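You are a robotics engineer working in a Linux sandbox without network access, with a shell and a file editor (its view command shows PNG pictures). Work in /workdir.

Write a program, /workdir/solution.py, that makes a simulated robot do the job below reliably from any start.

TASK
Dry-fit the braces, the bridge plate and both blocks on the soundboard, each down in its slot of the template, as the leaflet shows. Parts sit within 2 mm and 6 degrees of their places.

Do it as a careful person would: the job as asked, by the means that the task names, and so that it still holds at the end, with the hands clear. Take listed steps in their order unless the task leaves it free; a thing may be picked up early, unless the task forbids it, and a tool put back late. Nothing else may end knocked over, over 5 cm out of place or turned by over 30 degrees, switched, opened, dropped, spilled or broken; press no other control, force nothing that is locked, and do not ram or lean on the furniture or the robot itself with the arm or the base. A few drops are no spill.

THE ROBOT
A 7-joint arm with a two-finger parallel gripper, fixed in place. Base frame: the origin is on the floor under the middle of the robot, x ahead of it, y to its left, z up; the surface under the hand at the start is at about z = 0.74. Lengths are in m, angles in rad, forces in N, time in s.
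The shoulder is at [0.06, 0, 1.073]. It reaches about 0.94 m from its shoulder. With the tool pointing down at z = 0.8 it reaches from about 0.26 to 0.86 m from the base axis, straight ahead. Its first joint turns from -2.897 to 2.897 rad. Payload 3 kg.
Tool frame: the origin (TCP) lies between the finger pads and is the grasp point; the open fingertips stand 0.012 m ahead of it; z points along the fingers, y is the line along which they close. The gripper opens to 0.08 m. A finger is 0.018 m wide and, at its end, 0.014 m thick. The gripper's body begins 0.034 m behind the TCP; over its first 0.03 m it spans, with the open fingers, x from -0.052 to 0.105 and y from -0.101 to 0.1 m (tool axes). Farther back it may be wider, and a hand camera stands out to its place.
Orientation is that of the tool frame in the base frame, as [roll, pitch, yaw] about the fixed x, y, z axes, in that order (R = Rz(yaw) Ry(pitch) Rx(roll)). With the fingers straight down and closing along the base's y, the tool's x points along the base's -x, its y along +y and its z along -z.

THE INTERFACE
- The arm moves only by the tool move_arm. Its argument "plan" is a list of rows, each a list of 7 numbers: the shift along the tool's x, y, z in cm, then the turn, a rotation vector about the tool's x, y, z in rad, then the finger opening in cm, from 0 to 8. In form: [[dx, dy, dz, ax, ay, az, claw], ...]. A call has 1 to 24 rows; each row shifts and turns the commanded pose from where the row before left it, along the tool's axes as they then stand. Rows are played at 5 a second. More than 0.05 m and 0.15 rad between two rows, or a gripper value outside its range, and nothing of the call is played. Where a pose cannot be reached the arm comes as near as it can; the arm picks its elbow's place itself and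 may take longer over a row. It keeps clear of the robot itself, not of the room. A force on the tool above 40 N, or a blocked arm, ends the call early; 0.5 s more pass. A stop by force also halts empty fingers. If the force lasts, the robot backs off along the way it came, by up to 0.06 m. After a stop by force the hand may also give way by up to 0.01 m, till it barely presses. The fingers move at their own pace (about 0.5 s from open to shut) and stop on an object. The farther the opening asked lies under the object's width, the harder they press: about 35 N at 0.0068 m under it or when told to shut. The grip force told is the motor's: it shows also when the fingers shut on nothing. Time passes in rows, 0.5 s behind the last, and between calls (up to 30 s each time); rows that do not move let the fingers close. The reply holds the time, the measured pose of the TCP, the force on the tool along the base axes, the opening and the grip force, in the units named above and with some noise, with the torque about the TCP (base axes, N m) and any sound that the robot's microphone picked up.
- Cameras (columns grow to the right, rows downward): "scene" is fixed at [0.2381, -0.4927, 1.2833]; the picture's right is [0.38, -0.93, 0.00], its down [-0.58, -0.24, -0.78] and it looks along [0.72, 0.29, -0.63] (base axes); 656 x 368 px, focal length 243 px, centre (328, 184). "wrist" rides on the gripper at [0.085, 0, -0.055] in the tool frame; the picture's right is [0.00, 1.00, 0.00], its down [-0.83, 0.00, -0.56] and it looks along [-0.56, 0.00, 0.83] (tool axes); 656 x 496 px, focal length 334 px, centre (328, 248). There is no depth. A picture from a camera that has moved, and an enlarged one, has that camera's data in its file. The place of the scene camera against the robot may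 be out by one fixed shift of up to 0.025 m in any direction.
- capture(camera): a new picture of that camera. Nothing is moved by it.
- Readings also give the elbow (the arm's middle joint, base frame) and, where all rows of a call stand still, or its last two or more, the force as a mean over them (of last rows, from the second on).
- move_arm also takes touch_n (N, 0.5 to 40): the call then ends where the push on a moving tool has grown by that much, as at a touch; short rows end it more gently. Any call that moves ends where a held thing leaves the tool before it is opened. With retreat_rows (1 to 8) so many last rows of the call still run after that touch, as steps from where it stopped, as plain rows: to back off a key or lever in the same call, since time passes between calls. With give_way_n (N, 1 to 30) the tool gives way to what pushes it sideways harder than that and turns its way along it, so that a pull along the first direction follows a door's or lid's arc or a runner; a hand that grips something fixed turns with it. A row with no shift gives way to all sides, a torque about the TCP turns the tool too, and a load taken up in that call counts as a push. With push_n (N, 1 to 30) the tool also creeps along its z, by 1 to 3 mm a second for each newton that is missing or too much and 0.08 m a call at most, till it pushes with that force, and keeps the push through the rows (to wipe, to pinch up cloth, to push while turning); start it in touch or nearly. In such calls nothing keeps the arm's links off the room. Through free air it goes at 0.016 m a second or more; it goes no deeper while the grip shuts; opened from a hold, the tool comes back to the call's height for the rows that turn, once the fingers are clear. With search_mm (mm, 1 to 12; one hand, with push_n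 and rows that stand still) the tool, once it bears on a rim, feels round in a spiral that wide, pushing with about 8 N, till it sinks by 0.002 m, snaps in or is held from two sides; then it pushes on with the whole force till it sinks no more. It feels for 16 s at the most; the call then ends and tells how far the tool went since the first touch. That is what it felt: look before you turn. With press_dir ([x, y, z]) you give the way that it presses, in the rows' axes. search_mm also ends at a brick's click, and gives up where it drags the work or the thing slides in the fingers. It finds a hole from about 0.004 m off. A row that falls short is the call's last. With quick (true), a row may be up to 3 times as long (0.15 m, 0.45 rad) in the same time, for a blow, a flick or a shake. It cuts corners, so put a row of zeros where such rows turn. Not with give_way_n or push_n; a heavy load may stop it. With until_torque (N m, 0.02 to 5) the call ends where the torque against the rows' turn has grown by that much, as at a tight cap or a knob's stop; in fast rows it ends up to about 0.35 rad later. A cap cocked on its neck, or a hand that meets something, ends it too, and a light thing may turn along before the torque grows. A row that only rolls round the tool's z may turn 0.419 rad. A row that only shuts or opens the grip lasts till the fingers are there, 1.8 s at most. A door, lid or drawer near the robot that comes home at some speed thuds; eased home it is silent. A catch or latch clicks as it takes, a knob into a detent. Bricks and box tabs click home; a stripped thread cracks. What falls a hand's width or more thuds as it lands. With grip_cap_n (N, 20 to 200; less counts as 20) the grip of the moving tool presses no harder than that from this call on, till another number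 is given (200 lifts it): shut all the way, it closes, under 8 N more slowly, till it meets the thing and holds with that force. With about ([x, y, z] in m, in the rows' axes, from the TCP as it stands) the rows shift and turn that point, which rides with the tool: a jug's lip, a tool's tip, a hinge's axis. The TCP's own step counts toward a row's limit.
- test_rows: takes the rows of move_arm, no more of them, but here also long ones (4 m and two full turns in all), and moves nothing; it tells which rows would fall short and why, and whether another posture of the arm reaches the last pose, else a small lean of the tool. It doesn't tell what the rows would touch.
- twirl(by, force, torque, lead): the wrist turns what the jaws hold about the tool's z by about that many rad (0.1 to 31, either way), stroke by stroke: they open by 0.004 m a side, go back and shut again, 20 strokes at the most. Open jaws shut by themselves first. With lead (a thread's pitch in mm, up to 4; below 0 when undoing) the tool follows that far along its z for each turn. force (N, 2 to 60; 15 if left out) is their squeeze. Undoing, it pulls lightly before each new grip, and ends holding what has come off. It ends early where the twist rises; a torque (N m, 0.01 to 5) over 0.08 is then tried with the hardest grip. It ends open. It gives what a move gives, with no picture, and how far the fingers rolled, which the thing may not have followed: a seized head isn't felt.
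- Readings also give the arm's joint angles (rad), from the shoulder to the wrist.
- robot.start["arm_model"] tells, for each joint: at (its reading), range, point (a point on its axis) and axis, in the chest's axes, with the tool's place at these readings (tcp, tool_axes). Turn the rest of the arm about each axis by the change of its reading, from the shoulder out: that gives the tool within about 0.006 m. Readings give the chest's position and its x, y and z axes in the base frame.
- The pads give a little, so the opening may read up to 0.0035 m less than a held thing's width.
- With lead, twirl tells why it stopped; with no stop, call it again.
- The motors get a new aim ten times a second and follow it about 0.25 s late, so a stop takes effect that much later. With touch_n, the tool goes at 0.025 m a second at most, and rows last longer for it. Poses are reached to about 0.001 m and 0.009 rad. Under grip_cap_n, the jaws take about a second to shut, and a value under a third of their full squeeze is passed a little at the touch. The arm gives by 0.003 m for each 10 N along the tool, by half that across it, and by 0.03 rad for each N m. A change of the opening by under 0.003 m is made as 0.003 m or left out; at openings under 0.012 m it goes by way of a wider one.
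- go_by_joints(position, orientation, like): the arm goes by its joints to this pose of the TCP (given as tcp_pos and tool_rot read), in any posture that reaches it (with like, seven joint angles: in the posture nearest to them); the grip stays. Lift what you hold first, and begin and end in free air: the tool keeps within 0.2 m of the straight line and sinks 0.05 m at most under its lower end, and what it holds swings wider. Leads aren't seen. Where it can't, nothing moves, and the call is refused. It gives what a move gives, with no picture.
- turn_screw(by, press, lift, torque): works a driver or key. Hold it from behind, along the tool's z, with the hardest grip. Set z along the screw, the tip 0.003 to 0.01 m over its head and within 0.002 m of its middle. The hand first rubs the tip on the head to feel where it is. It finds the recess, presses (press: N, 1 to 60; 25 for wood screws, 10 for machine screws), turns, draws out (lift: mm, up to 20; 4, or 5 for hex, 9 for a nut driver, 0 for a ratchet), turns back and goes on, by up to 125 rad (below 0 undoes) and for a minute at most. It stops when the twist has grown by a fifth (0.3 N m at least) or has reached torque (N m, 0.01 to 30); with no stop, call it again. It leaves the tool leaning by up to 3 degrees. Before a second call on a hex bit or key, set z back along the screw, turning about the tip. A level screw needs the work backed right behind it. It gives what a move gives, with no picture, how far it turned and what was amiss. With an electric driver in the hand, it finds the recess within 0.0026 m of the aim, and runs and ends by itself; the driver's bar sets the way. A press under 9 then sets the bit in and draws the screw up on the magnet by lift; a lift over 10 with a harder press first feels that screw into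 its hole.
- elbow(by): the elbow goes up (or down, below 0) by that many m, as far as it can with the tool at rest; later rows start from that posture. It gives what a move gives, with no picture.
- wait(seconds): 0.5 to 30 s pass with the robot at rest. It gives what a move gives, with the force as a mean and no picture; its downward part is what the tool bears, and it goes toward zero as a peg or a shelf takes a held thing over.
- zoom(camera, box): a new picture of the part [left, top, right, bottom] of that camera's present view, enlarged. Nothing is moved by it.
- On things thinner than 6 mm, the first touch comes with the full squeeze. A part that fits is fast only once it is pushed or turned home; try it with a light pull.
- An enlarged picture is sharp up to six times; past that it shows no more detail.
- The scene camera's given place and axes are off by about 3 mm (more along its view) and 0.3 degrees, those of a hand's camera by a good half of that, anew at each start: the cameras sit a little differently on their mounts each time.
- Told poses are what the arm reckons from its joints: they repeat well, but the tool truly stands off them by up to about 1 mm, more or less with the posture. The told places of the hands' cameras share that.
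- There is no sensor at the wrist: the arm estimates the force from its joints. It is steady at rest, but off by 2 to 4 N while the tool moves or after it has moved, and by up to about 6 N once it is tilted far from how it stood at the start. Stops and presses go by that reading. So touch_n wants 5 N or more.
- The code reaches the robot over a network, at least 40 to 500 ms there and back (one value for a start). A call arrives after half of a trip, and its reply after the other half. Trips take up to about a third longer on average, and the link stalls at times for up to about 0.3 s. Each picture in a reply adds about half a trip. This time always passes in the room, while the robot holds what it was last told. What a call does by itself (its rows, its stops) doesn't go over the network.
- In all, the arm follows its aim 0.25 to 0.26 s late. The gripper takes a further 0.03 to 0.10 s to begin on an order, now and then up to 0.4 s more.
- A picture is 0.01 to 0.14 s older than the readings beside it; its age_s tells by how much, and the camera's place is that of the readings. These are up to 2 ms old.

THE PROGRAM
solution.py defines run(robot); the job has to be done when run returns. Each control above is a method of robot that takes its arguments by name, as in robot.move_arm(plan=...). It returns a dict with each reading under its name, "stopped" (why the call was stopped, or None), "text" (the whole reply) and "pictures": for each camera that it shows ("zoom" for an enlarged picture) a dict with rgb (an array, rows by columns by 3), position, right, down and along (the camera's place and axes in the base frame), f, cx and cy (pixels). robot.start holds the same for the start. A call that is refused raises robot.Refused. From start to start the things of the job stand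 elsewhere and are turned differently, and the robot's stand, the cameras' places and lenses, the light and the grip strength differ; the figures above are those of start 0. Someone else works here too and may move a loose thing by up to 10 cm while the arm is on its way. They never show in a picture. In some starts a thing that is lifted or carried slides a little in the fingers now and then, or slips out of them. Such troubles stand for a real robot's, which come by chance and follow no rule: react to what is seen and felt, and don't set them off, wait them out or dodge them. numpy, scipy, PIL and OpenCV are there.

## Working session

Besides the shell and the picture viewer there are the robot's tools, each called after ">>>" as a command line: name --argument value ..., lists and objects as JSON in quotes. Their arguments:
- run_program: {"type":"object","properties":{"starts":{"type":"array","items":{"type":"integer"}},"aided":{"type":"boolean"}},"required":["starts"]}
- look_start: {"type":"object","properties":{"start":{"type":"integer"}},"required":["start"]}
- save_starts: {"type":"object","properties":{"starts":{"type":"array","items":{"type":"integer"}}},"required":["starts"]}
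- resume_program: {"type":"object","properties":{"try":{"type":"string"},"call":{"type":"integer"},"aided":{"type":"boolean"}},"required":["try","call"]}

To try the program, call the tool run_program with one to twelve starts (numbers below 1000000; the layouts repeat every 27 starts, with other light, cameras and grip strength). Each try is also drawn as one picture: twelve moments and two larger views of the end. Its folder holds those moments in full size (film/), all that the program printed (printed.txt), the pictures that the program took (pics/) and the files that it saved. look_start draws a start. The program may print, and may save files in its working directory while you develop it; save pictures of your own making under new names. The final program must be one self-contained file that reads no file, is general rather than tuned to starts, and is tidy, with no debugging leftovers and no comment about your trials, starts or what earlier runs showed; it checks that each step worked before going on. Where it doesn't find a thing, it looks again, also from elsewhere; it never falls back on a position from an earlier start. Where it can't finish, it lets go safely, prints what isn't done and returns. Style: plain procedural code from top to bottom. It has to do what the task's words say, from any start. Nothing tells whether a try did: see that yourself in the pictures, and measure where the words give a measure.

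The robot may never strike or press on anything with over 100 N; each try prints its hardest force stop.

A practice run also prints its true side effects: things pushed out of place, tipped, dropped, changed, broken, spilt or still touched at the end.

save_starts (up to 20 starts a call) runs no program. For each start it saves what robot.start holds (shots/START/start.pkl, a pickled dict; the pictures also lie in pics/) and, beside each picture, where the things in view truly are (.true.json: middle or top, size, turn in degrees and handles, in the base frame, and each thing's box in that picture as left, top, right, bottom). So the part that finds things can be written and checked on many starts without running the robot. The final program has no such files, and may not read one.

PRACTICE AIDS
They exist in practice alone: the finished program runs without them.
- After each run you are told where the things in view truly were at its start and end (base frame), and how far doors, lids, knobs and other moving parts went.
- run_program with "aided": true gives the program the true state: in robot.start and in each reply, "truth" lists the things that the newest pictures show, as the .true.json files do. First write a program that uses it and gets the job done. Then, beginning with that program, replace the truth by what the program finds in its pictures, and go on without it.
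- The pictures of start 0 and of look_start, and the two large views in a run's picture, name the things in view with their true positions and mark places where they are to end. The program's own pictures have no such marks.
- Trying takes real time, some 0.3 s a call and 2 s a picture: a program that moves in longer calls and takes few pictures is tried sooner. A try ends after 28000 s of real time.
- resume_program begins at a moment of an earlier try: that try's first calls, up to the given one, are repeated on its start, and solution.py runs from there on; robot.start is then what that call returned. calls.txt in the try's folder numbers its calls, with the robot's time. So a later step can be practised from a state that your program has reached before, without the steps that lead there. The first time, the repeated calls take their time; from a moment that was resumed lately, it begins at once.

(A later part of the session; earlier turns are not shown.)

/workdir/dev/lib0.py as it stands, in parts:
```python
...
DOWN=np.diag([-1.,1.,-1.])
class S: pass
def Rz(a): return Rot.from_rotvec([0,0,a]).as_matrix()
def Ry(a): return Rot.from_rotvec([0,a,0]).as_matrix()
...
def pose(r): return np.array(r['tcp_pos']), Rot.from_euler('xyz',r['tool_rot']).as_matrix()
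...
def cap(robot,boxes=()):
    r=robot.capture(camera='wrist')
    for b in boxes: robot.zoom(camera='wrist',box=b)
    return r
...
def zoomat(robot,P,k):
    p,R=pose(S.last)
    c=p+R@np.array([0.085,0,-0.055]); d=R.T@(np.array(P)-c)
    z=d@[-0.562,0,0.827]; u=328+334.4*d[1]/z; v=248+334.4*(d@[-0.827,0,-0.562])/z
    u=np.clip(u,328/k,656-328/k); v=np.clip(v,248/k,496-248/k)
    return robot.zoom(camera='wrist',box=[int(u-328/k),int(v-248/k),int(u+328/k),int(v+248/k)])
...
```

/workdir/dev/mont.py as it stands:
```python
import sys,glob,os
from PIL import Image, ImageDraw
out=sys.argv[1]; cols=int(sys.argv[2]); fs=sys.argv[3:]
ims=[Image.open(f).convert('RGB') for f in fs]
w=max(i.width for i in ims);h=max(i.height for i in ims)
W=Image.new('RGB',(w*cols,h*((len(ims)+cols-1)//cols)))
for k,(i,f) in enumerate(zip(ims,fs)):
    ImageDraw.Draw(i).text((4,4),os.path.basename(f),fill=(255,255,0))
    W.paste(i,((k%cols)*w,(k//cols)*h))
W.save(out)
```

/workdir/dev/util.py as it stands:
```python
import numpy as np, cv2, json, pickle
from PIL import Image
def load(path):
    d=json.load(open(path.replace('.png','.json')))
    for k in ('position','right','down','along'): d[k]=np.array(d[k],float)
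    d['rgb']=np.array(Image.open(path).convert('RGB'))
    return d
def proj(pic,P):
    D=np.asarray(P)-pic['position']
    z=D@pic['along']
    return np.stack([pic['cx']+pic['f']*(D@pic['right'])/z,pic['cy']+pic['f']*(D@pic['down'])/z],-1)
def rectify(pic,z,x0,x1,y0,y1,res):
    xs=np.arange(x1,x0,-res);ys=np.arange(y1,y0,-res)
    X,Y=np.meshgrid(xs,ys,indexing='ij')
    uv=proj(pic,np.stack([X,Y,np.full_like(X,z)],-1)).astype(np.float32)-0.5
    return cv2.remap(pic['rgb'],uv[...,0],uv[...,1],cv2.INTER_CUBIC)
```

View /workdir/pics/a.png

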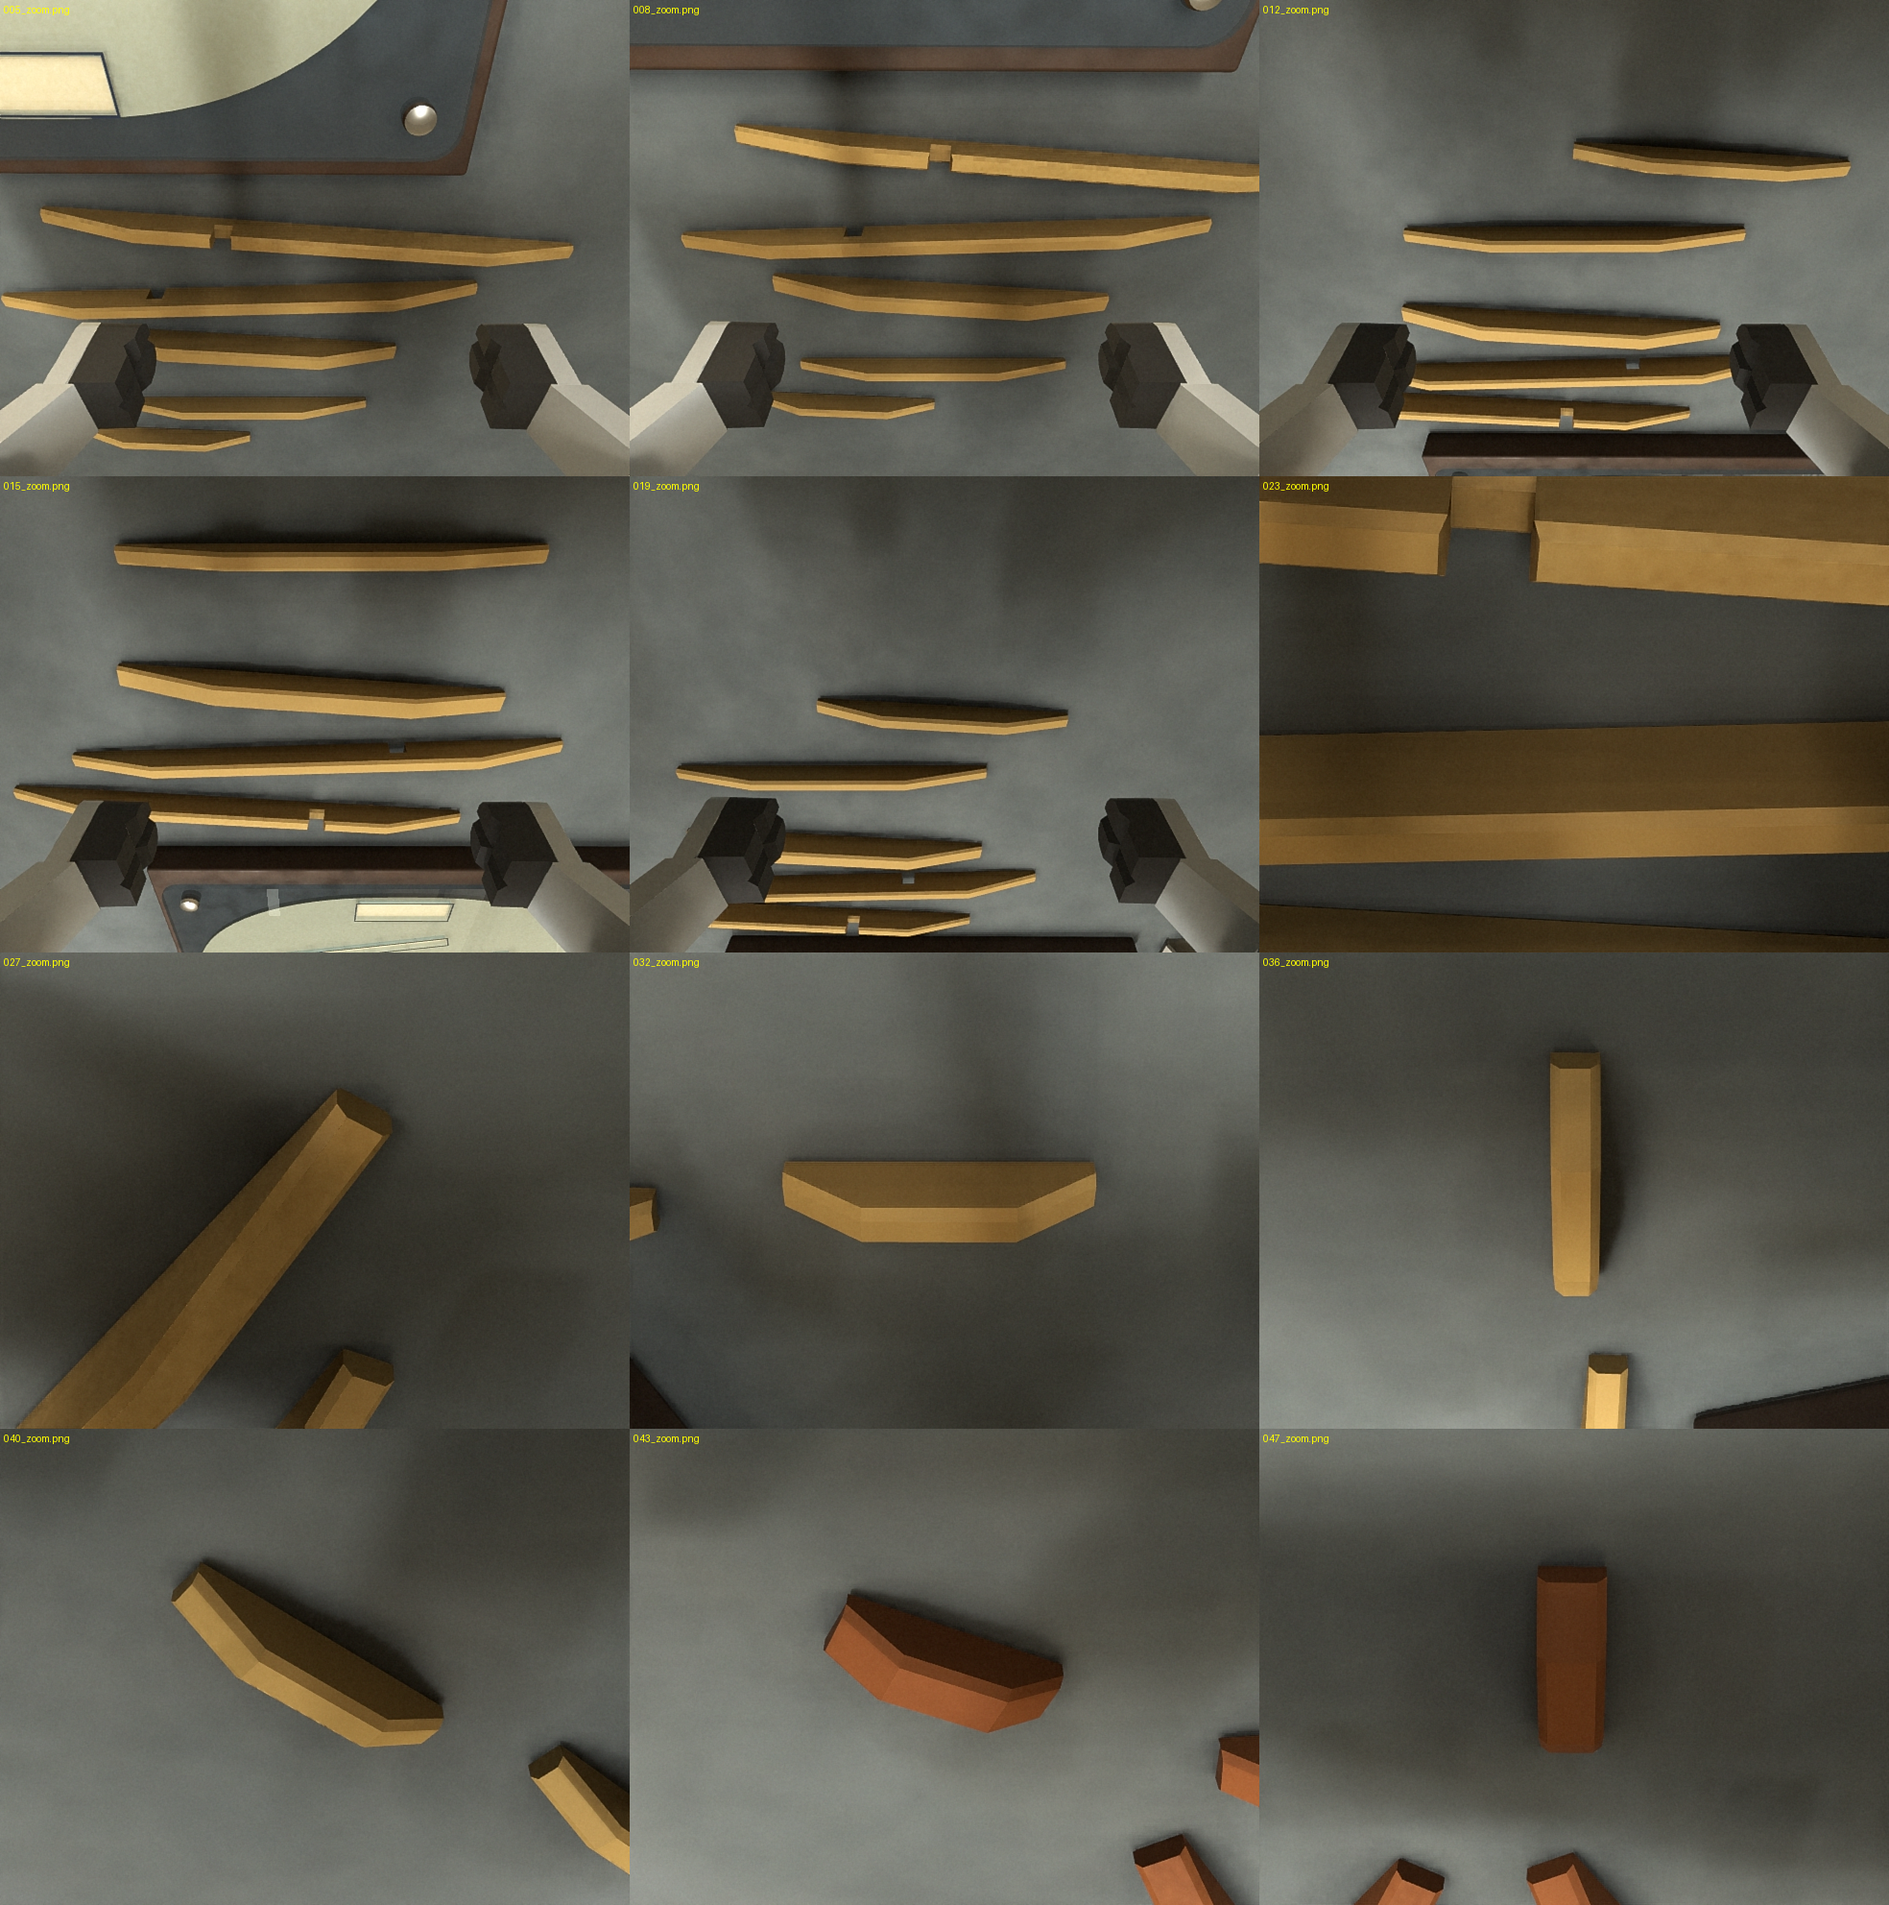

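View /workdir/pics/b.png

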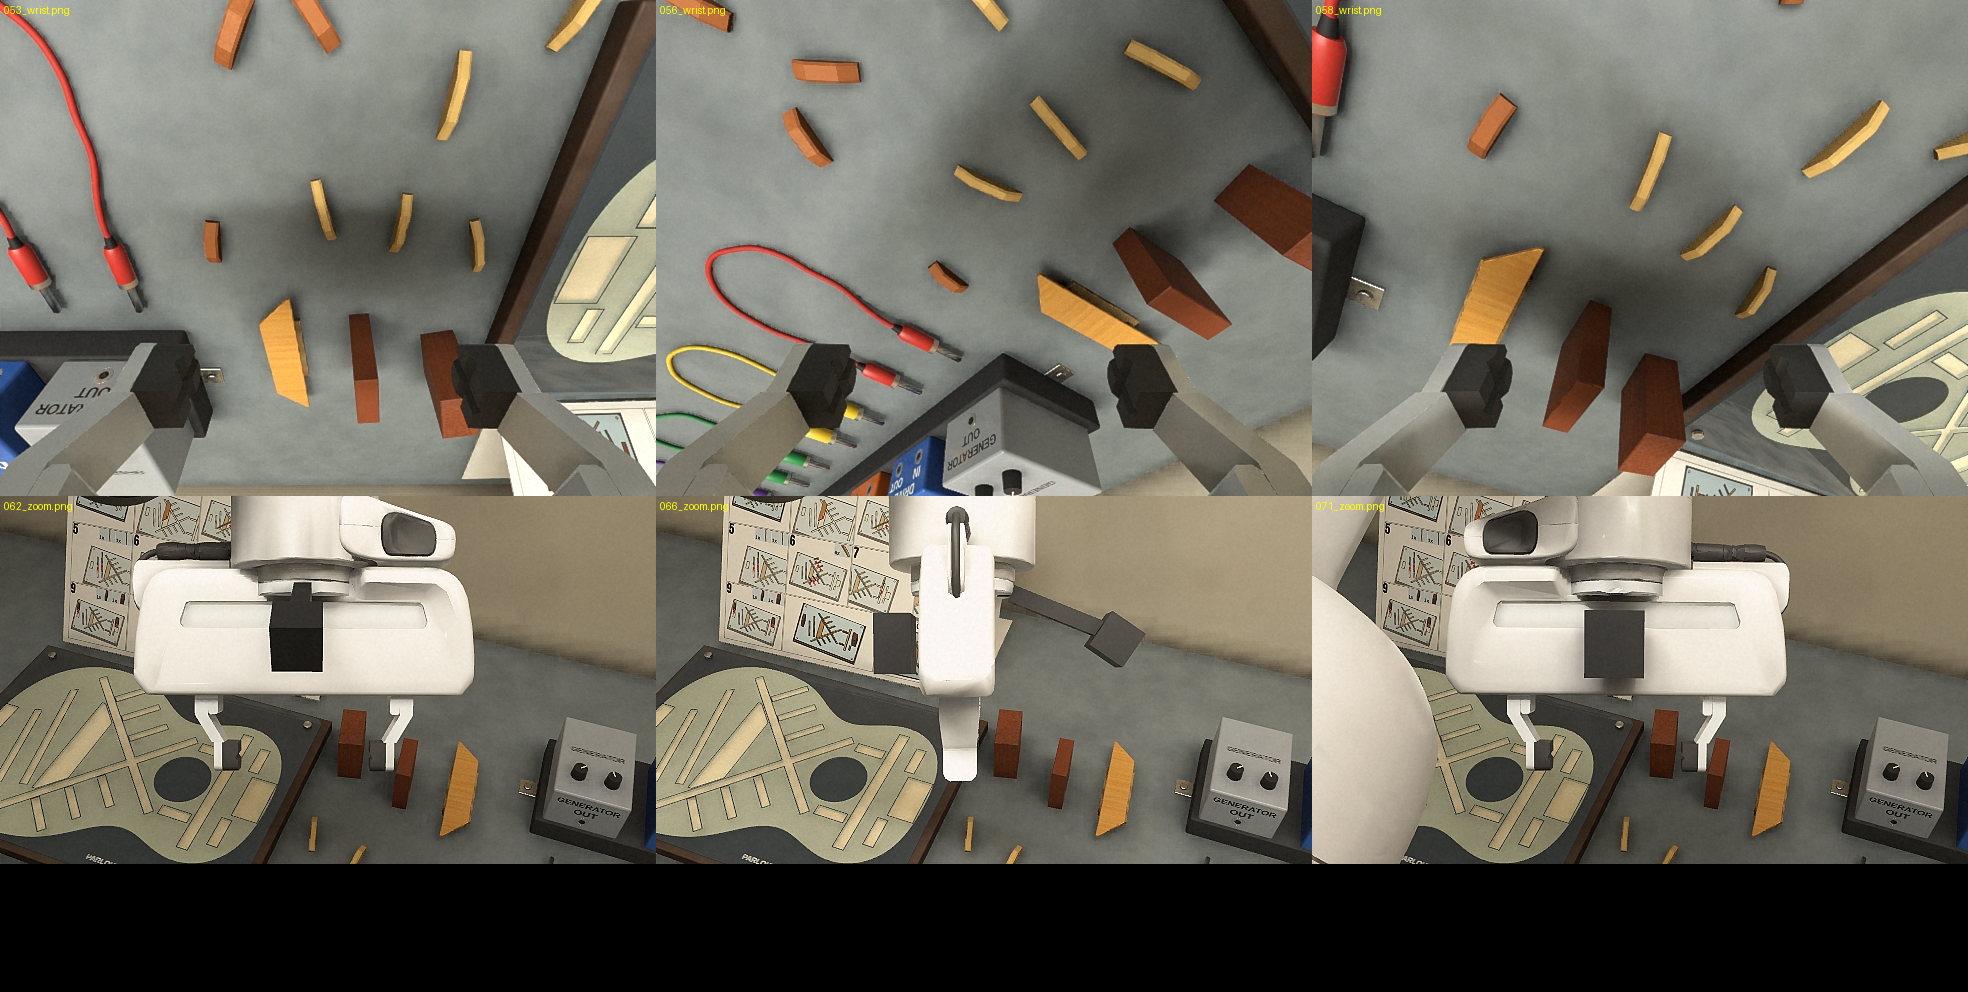

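```bash
cd /workdir/dev; python3 -c "
from util import *
def tri(obs):
    A=np.zeros((3,3));b=np.zeros(3)
    for f,u,v in obs:
        p=load('../'+f); r=p['along']+(u-p['cx'])/p['f']*p['right']+(v-p['cy'])/p['f']*p['down']; r/=np.linalg.norm(r)
        M=np.eye(3)-np.outer(r,r);A+=M;b+=M@p['position']
    return np.linalg.solve(A,b).round(4)
def onz(f,u,v,z):
    p=load('../'+f); r=p['along']+(u-p['cx'])/p['f']*p['right']+(v-p['cy'])/p['f']*p['down']
    return (p['position']+r*(z-p['position'][2])/r[2]).round(4)
a='runs/005_start0/pics/005_wrist.png';b='runs/005_start0/pics/009_wrist.png';s='shots/0/pics/000_scene.png'
print('leaf br',tri([(a,176,209),(b,171,129)]),onz(a,176,209,.74),'bl',onz(a,529,195,.74),'tr',tri([(a,171,469),(b,200,354)]),tri([(a,171,469),(b,200,354),(s,348,94)]))
z='runs/008_start6/pics/062_zoom.png';w='runs/008_start6/pics/056_wrist.png';w2='runs/008_start6/pics/053_wrist.png'
print('pedal base corner',onz(w,347,354,.74),onz(w2,189,331,.74),'far',onz(w,443,400,.74),onz(z,529,336,.74))
print('pedal top near-left',tri([(z,552,306),(w,345,425)]),'far-left',tri([(z,567,222),(w,440,489)]), onz(z,567,222,.82))
print('wall',onz(w2,330,486,.74),onz('runs/005_start0/pics/028_wrist.png',500,443,.74),onz('runs/005_start0/pics/028_wrist.png',656,150,.74))
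ims=[]
for s in (0,3,7,20,25,26):
    p=load(f'../shots/{s}/pics/000_wrist.png'); ims.append(cv2.resize(p['rgb'][330:440,90:570],None,fx=2,fy=2,interpolation=cv2.INTER_CUBIC))
Image.fromarray(np.vstack([np.hstack(ims[i:i+2]) for i in (0,2,4)])).save('../pics/a.png')
"
```

```text
leaf br [ 0.8637 -0.2645  0.7465] [ 0.8708 -0.2688  0.74  ] bl [0.8463 0.159  0.74  ] tr [ 1.005  -0.2545  1.0052] [ 1.0056 -0.2528  1.0085]
pedal base corner [ 0.7518 -0.5868  0.74  ] [ 0.7525 -0.5807  0.74  ] far [ 0.8886 -0.58    0.74  ] [ 0.7579 -0.5648  0.74  ]
pedal top near-left [ 0.7402 -0.5757  0.8221] far-left [ 0.8533 -0.5777  0.8406] [ 0.8867 -0.576   0.82  ]
wall [ 1.0909 -0.4493  0.74  ] [1.0834 0.542  0.74  ] [0.6182 0.5339 0.74  ]
```

View /workdir/pics/a.png

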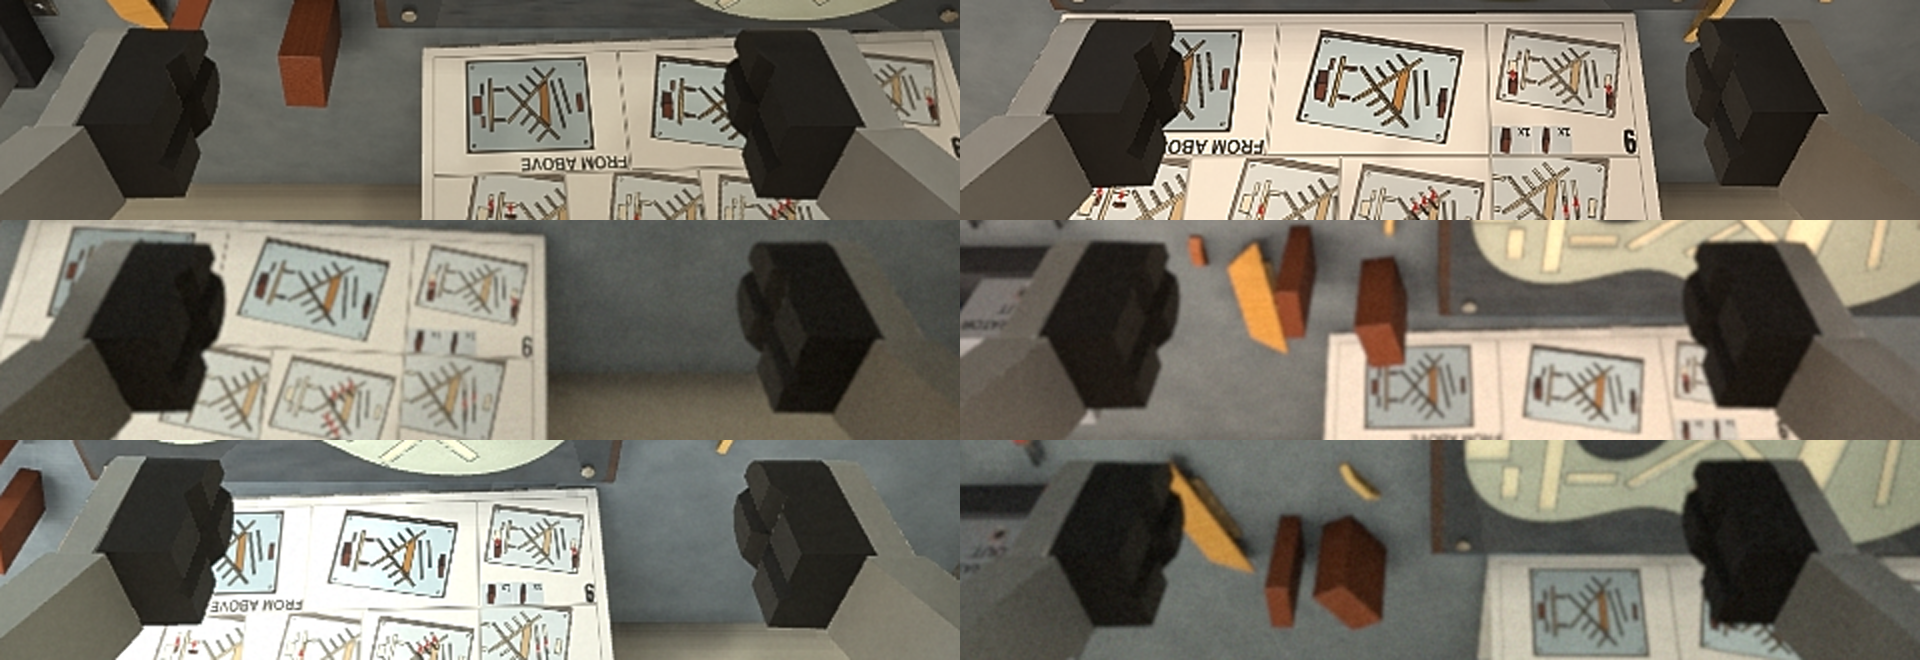

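```bash
cd /workdir; cat dev/lib0.py > solution.py; cat >> solution.py <<'EOF'
class C: p=None;R=None
def cmd(robot,p,R,claw,step=0.04,astep=0.14,hold=0,**kw):
    p0,R0=C.p,C.R; p=np.array(p,float)
    rv=Rot.from_matrix(R0.T@R).as_rotvec()
    n=int(max(1,np.ceil(np.linalg.norm(p-p0)/step),np.ceil(np.linalg.norm(rv)/astep)))
    rows=[];Rk=R0
    for k in range(n):
        rows.append([*(Rk.T@(p-p0)/n*100),*(rv/n),claw*100]); Rk=Rk@Rot.from_rotvec(rv/n).as_matrix()
    rows+=[[0]*6+[claw*100]]*hold
    S.last=robot.move_arm(plan=[[float(x) for x in r] for r in rows],**kw)
    C.p,C.R=p,R
    if S.last['stopped'] or 'stopped in' in S.last['text']: C.p=pose(S.last)[0]; print(S.last['stopped'],S.last['text'].split('\n')[-1])
def err(tag,p,R):
    p1,R1=pose(S.last); e=p1-np.array(p); w=Rot.from_matrix(R1@R.T).as_rotvec()
    print(tag,(e*1000).round(1),(w*1000).round(0),S.last['force'],S.last['opening'],S.last['grip_force']); return e,w
def fine(robot,p,R,claw,n=2):
    cmd(robot,p,R,claw)
    for i in range(n):
        e,w=err(' fine',p,R)
        cmd(robot,C.p-e,Rot.from_rotvec(-w).as_matrix()@C.R,claw)
    err(' done',p,R)
def pp(robot,src,yaw,dst,dyaw,w,tip=0.004,z0=0.74):
    R=Rz(np.radians(yaw))@DOWN; R2=Rz(np.radians(dyaw))@DOWN
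    cmd(robot,[*C.p[:2],0.83],C.R,w+0.01)
    cmd(robot,[*src,0.83],R,w+0.01)
    cmd(robot,[*src,0.80],R,w+0.01); cap(robot)
    fine(robot,[*src,z0+0.012+tip],R,w+0.01)
    cmd(robot,C.p,C.R,0); err('grip',[*src,z0+0.012+tip],R)
    cmd(robot,C.p+[0,0,0.05],C.R,0); err('lift',C.p,C.R); cap(robot)
    cmd(robot,[*dst,0.81],R2,0)
    fine(robot,[*dst,0.761+0.012+tip+0.006],R2,0,3); cap(robot,[[164,200,492,448]])
    cmd(robot,C.p-[0,0,0.008],C.R,0,step=0.001,touch_n=6); err('down',[*dst,0.761+0.012+tip],R2)
    cmd(robot,C.p,C.R,w+0.006); err('open',[*dst,0.761+0.012+tip],R2)
    cmd(robot,C.p+[0,0,0.04],C.R,w+0.006); 
    cmd(robot,C.p,C.R,0.06); cap(robot)
def run(robot):
    S.last=robot.start; C.p,C.R=pose(S.last)
    cmd(robot,[0.62,-0.05,0.98],Ry(-0.5)@DOWN,0.08); zoomat(robot,[0.97,-0.1,0.94],5)
    cmd(robot,[0.62,-0.3,0.9],DOWN,0.08)
    O=np.array([0.665,-0.0850])
    pp(robot,(0.581,-0.326),-5,O+[-0.05127,0.0053],45,0.007)
    pp(robot,(0.535,-0.465),-22,O+[-0.057,-0.153],0,0.010)
    pp(robot,(0.686,0.226),-2,O+[-0.03005,0.03005],-45,0.008)
EOF
```

```text
(no output)
```

>>> run_program --starts '[0]' --aided true

```text
start 0: the program ran to its end; ended at 67 s after 69 calls; force stops 1, the hardest at 40 N; side effects: none; picture: runs/009_start0/film.png
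truly, at the start (base frame, m): lower cross brace middle [0.686, 0.226, 0.748], turned -2.0 degrees; upper cross brace middle [0.714, 0.257, 0.747], turned 0.0 degrees; transverse bar middle [0.781, 0.196, 0.747], turned 1.0 degrees; long tone bar middle [0.578, 0.323, 0.746], turned 7.0 degrees; short tone bar middle [0.559, 0.387, 0.746], turned -23.0 degrees; finger brace middle [0.581, -0.326, 0.746], turned -5.0 degrees; finger brace middle [0.721, -0.358, 0.746], turned -16.0 degrees; finger brace middle [0.498, -0.336, 0.746], turned -3.0 degrees; finger brace middle [0.624, -0.375, 0.746], turned 30.0 degrees; finger brace middle [0.624, -0.481, 0.746], turned -17.0 degrees; finger brace middle [0.62, -0.442, 0.746], turned -11.0 degrees; cedar brace middle [0.501, -0.427, 0.745], turned -21.0 degrees; cedar brace middle [0.535, -0.465, 0.745], turned -22.0 degrees; cedar brace middle [0.52, -0.509, 0.745], turned 7.0 degrees; cedar brace middle [0.675, -0.554, 0.745], turned 10.0 degrees; neck block middle [0.823, -0.347, 0.774], turned -93.0 degrees
truly, at the end (base frame, m): lower cross brace middle [0.635, -0.055, 0.768], turned -45.0 degrees; upper cross brace middle [0.714, 0.257, 0.747], turned 0.0 degrees; long tone bar middle [0.578, 0.323, 0.746], turned 7.0 degrees; short tone bar middle [0.559, 0.387, 0.746], turned -23.0 degrees; finger brace middle [0.613, -0.08, 0.767], turned 45.0 degrees; finger brace middle [0.721, -0.358, 0.746], turned -16.0 degrees; finger brace middle [0.498, -0.336, 0.746], turned -3.0 degrees; finger brace middle [0.624, -0.375, 0.746], turned 30.0 degrees; finger brace middle [0.624, -0.481, 0.746], turned -17.0 degrees; finger brace middle [0.62, -0.442, 0.746], turned -11.0 degrees; cedar brace middle [0.501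, -0.427, 0.745], turned -21.0 degrees; cedar brace middle [0.608, -0.238, 0.766], turned 0.0 degrees; cedar brace middle [0.52, -0.509, 0.745], turned 7.0 degrees; cedar brace middle [0.675, -0.554, 0.745], turned 10.0 degrees; neck block middle [0.823, -0.347, 0.774], turned -93.0 degrees; tail block middle [0.751, -0.411, 0.774], turned -115.0 degrees
 0.0059 35.4
 done [-0.3  0.9 -0.3] [-4. -1.  3.] [-0.6, -0.2, -0.4] 0.0059 35.3
stopped in row 9: the force on the tool changed by as much as was asked; the commanded pose now lies on the row's line, as far along as the tool got stopped in row 9: the force on the tool changed by as much as was asked; the commanded pose now lies on the row's line, as far along as the tool got
down [-0.2  0.  -0.4] [-5. -0.  3.] [0.0, 0.3, 1.4] 0.0059 34.8
open [-0.2 -0.1 -0.4] [ 4.  4. -5.] [0.8, -1.1, 0.0] 0.0129 0.0
 fine [-0.1 -0.3  1. ] [2. 3. 1.] [0.2, 0.5, 1.3] 0.0203 0.0
 fine [-0.2  0.4 -0.5] [-2. -7.  2.] [0.8, 0.8, 0.5] 0.0203 0.1
 done [-0.7  0.2 -0.5] [ 0.  4. -5.] [-0.6, 0.3, 0.8] 0.0203 0.0
grip [-0.3  0.  -0.2] [ 0.  4. -5.] [-1.1, -1.0, -0.1] 0.0091 34.9
lift [-0.6  0.4 -0. ] [-0.  1. -1.] [1.0, -0.5, -2.0] 0.0091 34.9
 fine [-0.2  0.   0.6] [ 2.  2. -4.] [1.9, 0.7, 2.4] 0.0091 35.1
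 fine [-0.6  0.3  0.1] [ 2.  4. -4.] [2.6, 0.3, 1.8] 0.0091 35.2
 fine [1.1 0.  0.3] [-4. -9.  5.] [0.3, 0.5, -0.3] 0.0091 35.1
 done [-0.5  0.3 -0.9] [2. 3. 6.] [1.6, -0.3, 1.2] 0.0091 35.1
down [ 0.2 -0.1 -0.5] [-1. -0.  6.] [1.0, 1.4, 3.9] 0.0091 34.6
stopped in row 1: the force on the tool passed its limit at 40 N (the readings are from after the stop); the commanded pose is now the measured one stopped in row 1: the force on the tool passed its limit at 40 N (the readings are from after the stop); the commanded pose is now the measured one
open [-0.5 -0.6 -0.5] [-1. -0.  6.] [1.5, 0.3, 0.1] 0.0161 0.0
 fine [-1.4 -0.5  0.3] [-0. -2.  5.] [0.8, 0.4, -0.1] 0.0185 0.1
 fine [0.6 0.5 0.3] [ 0. -4. -4.] [0.2, -1.2, 0.3] 0.0185 0.0
 done [-0.5  0.4 -0.5] [-1. -4. -2.] [0.9, 0.1, 0.3] 0.0185 0.2
grip [-0.3  0.3 -0.4] [-1. -3. -4.] [0.6, 0.0, 0.0] 0.007 35.1
lift [-1.7 -0.4 -0.3] [-2. -8. -2.] [0.8, 0.0, -2.0] 0.007 34.8
 fine [ 0.1 -0.3  0.2] [ 3. -6.  4.] [2.1, 1.3, 1.4] 0.007 34.8
 fine [-0.  -0.1  0. ] [0. 3. 5.] [2.8, 1.3, 1.8] 0.007 34.9
 fine [-0.  -0.   0.2] [ 0.  3. -3.] [1.6, 0.6, 0.5] 0.007 34.7
 done [-0.   0.1  0.1] [-1.  1. -3.] [1.5, -1.0, 2.3] 0.007 35.3
stopped in row 4: the force on the tool changed by as much as was asked; the commanded pose now lies on the row's line, as far along as the tool got stopped in row 4: the force on the tool changed by as much as was asked; the commanded pose now lies on the row's line, as far along as the tool got
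down [0.  0.3 5.8] [ 0.  3. -3.] [1.5, -0.5, 1.8] 0.007 35.2
open [0.5 1.9 6.9] [-5. -2. -2.] [2.5, 3.3, 2.8] 0.0136 0.0
```

```bash
cd /workdir/runs/009_start0/pics; head -12 ../printed.txt; ls *.png | tr '\n' ' '; python3 /workdir/dev/mont.py /workdir/pics/a.png 3 $(ls *.png | sed -n '3p;5p;6p;7p;8p;12p;13p;17p;18p')
```

```text
 fine [-0.1 -0.5  0.9] [ 0. -2.  2.] [0.0, 0.2, 2.7] 0.0171 0.1
 fine [-0.2 -0.3 -0.5] [ 0. -2.  2.] [-0.5, 0.5, 1.9] 0.0171 0.0
 done [ 0.4  1.3 -0.3] [-3.  7. -7.] [-0.7, -0.5, 0.8] 0.0171 0.1
grip [0.3 1.2 0. ] [-3.  7. -7.] [0.6, -0.4, -0.1] 0.0059 35.1
lift [-0.4 -0.1 -0.3] [-2.  3. -2.] [0.5, 0.3, -1.2] 0.0063 34.5
 fine [ 0.4 -0.2  0.6] [ 5.  3. -6.] [0.9, -1.5, 0.7] 0.0059 35.4
 fine [-0.  -0.1 -0.2] [-4. -1.  3.] [-1.5, -0.1, -0.1] 0.0059 35.1
 fine [-0.  -0.2 -0.1] [-4. -1.  3.] [-1.3, 0.2, -0.1] 0.0059 35.4
 done [-0.3  0.9 -0.3] [-4. -1.  3.] [-0.6, -0.2, -0.4] 0.0059 35.3
stopped in row 9: the force on the tool changed by as much as was asked; the commanded pose now lies on the row's line, as far along as the tool got stopped in row 9: the force on the tool changed by as much as was asked; the commanded pose now lies on the row's line, as far along as the tool got
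down [-0.2  0.  -0.4] [-5. -0.  3.] [0.0, 0.3, 1.4] 0.0059 34.8
open [-0.2 -0.1 -0.4] [ 4.  4. -5.] [0.8, -1.1, 0.0] 0.0129 0.0
000_scene.png 000_wrist.png 002_zoom.png 008_wrist.png 015_wrist.png 022_wrist.png 023_zoom.png 029_wrist.png 034_wrist.png 041_wrist.png 048_wrist.png 049_zoom.png 055_wrist.png 060_wrist.png 066_wrist.png 074_wrist.png 075_zoom.png 081_wrist.png 
```

View /workdir/pics/a.png

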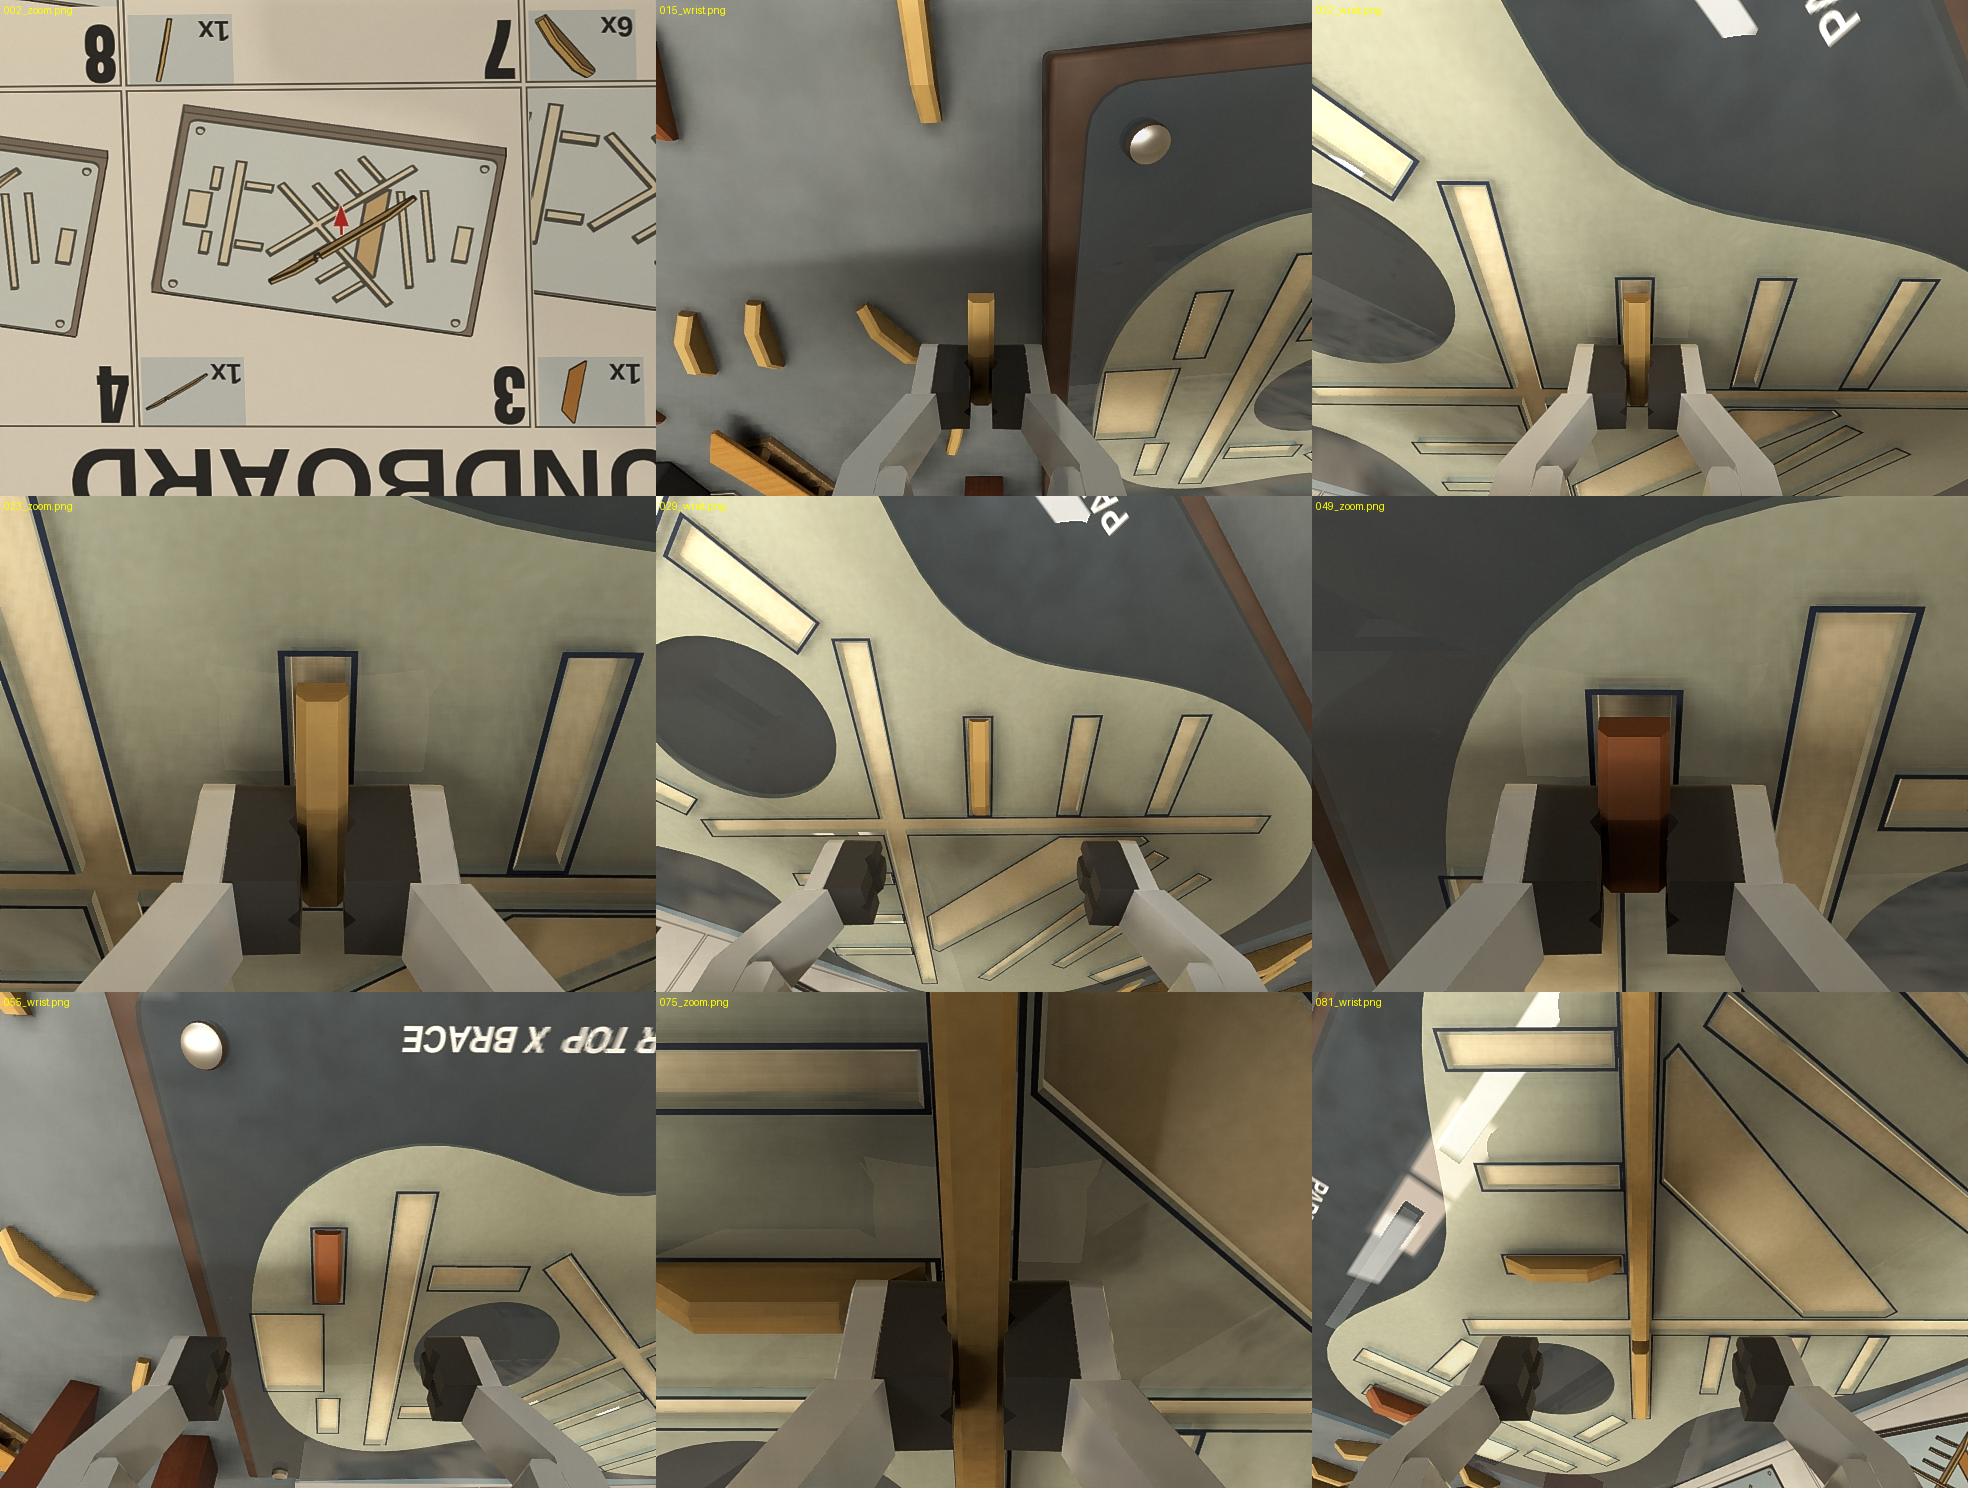

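```bash
cd /workdir/dev; python3 -c "
from util import *
np.set_printoptions(precision=2,suppress=True,linewidth=200)
def at(p,P):
    uv=proj(p,np.array(P)); u,v=int(uv[0]),int(uv[1])
    if 2<u<654 and 2<v<335: return p['rgb'][v,u].astype(float)
for s in range(27):
    p=load(f'../shots/{s}/pics/000_wrist.png'); T=json.load(open(f'../shots/{s}/pics/000_wrist.true.json'))['things']
    im=p['rgb'].astype(float); bench=np.median(im[:100].reshape(-1,3),0); g=bench.mean()/bench
    dy=0.1 if s in (1,2,21) else 0
    out={}
    def add(k,c):
        if c is not None: w=c*g; out.setdefault(k,[]).append([(w[0]-w[2])/w.sum(),(w[0]-w[1])/(w[0]-w[2]+1e-9),c[0]])
    for t in T:
        k='cedar' if 'cedar' in t['name'] else 'block' if 'block' in t['name'] else 'plate' if 'plate' in t['name'] else 'spruce'
        add(k,at(p,[*t['centre'][:2],t['foot_top_z'][1]]))
    add('floor',at(p,[0.665,-0.008+dy,0.761])); add('green',at(p,[0.665,-0.05+dy,0.761])); 
    add('rim',at(p,[0.5125,-0.05+dy,0.758]))
    print(s,bench,' '.join(f'{k}{np.median(v,0)}' for k,v in out.items()))
"
```

```text
0 [110. 110. 102.] spruce[  0.22   0.41 214.  ] cedar[  0.32   0.65 176.5 ] floor[  0.08   0.35 227.  ] green[  0.05   0.17 174.  ] rim[ 0.13  0.66 56.  ]
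1 [90. 93. 87.] spruce[  0.22   0.42 226.  ] cedar[  0.33   0.65 179.5 ] floor[  0.09   0.44 232.  ] green[  0.05   0.25 172.  ] rim[ 0.19  0.67 48.  ]
2 [82. 81. 72.] spruce[  0.2    0.39 179.5 ] floor[  0.07   0.35 229.  ] green[  0.04   0.15 172.  ] rim[ 0.12  0.71 80.  ]
3 [95. 90. 85.] spruce[  0.15   0.35 143.  ] block[  0.37   0.7  133.  ] floor[  0.09   0.33 231.  ] green[  0.05   0.   171.  ] rim[-0.   -2.52 68.  ]
4 [105. 107.  97.] spruce[  0.06   0.4  121.  ] cedar[  0.01   1.15 117.5 ] floor[  0.08   0.37 241.  ] green[  0.04   0.16 179.  ] rim[ 0.15  0.58 50.  ]
5 [109. 110. 105.] spruce[  0.21   0.41 199.  ] cedar[  0.32   0.65 180.  ] floor[  0.1   0.4 237. ] green[  0.05   0.23 175.  ] rim[ 0.11  0.62 70.  ]
6 [96. 98. 91.] spruce[  0.2    0.42 199.  ] rim[ 0.12  0.67 94.  ]
7 [88. 91. 86.] spruce[  0.24   0.43 175.5 ] block[  0.36   0.73 128.  ] floor[  0.1    0.43 220.  ] green[  0.06   0.32 170.  ] rim[ 0.1   0.65 75.  ]
8 [110. 113. 107.] spruce[  0.14   0.36 254.5 ] cedar[  0.23   0.66 198.  ] floor[  0.07   0.34 255.  ] green[  0.05   0.21 194.  ] rim[ 0.17  0.7  52.  ]
9 [138. 130. 122.] spruce[  0.13   0.3  247.  ] cedar[  0.26   0.67 226.5 ] floor[  0.02  -0.77 255.  ] green[  0.05   0.23 232.  ] rim[ 0.1   0.67 90.  ]
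10 [84. 84. 74.] spruce[  0.22   0.41 183.  ] floor[  0.08   0.36 229.  ] green[  0.04   0.2  171.  ] rim[ 0.05  0.73 57.  ]
11 [124. 127. 117.] spruce[  0.16   0.35 252.  ] cedar[  0.26   0.66 198.  ] floor[  0.04   0.21 255.  ] green[  0.05   0.18 218.  ] rim[ 0.01  0.62 65.  ]
12 [106. 105.  98.] spruce[  0.17   0.4  208.  ] floor[  0.01  -0.19 254.  ] green[  0.04   0.11 230.  ] rim[ 0.07  0.68 98.  ]
13 [108. 101.  92.] spruce[  0.19   0.43 156.  ] floor[  0.04  -0.22 252.  ] green[  0.05   0.14 220.  ] rim[ 0.08  0.69 78.  ]
14 [98. 95. 84.] spruce[  0.22   0.4  209.5 ] cedar[  0.33   0.64 171.  ] floor[  0.08   0.35 237.  ] green[  0.04   0.16 178.  ] rim[ 0.13  0.66 61.  ]
15 [106. 112. 114.] spruce[  0.21   0.41 239.  ] floor[  0.03   0.58 255.  ] green[  0.05   0.21 224.  ] rim[  0.1    0.64 105.  ]
16 [99. 98. 86.] spruce[  0.21   0.43 195.  ] cedar[  0.26   0.69 175.  ] floor[  0.08   0.39 247.  ] green[  0.05   0.29 188.  ] rim[ 0.11  0.68 52.  ]
17 [87. 84. 79.] spruce[  0.18   0.4  105.5 ] floor[  0.1    0.33 198.  ] green[  0.05   0.03 158.  ] rim[ 0.11  0.65 82.  ]
18 [80. 84. 85.] spruce[  0.23   0.42 171.  ] floor[  0.09   0.41 225.  ] green[  0.05   0.21 167.  ] rim[ 0.    2.23 64.  ]
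19 [92. 93. 84.] spruce[  0.21   0.43 187.5 ] floor[  0.07   0.41 247.  ] green[  0.05   0.24 194.  ] rim[ 0.11  0.68 87.  ]
20 [124. 121. 113.] spruce[  0.2   0.4 250. ] cedar[  0.33   0.65 206.  ] floor[  0.06  -0.   254.  ] green[  0.05   0.2  209.  ] rim[ 0.13  0.65 98.  ]
21 [93. 96. 89.] spruce[  0.19   0.43 197.  ] floor[  0.05   0.32 237.  ] green[  0.04   0.21 193.  ] rim[ 0.12  0.72 86.  ]
22 [108. 110.  95.] spruce[  0.19   0.42 220.  ] floor[  0.01   0.59 241.  ] green[  0.02  -0.09 202.  ] rim[ 0.11  0.7  98.  ]
23 [117. 118. 112.] spruce[  0.16   0.4  215.5 ] block[  0.36   0.71 162.  ] floor[  0.08   0.34 255.  ] green[  0.05   0.16 201.  ] rim[ 0.06  0.84 72.  ]
24 [92. 94. 87.] spruce[  0.19   0.45 151.  ] rim[ 0.12  0.7  83.  ]
25 [124. 132. 131.] spruce[  0.2   0.4 228. ] floor[  0.02   1.13 255.  ] green[  0.05   0.21 241.  ] rim[ 0.01  0.9  83.  ]
26 [90. 93. 89.] spruce[  0.22   0.4  206.  ] cedar[  0.34   0.64 164.  ] floor[  0.1    0.35 220.  ] green[  0.06   0.21 168.  ] rim[ 0.11  0.78 65.  ]
```

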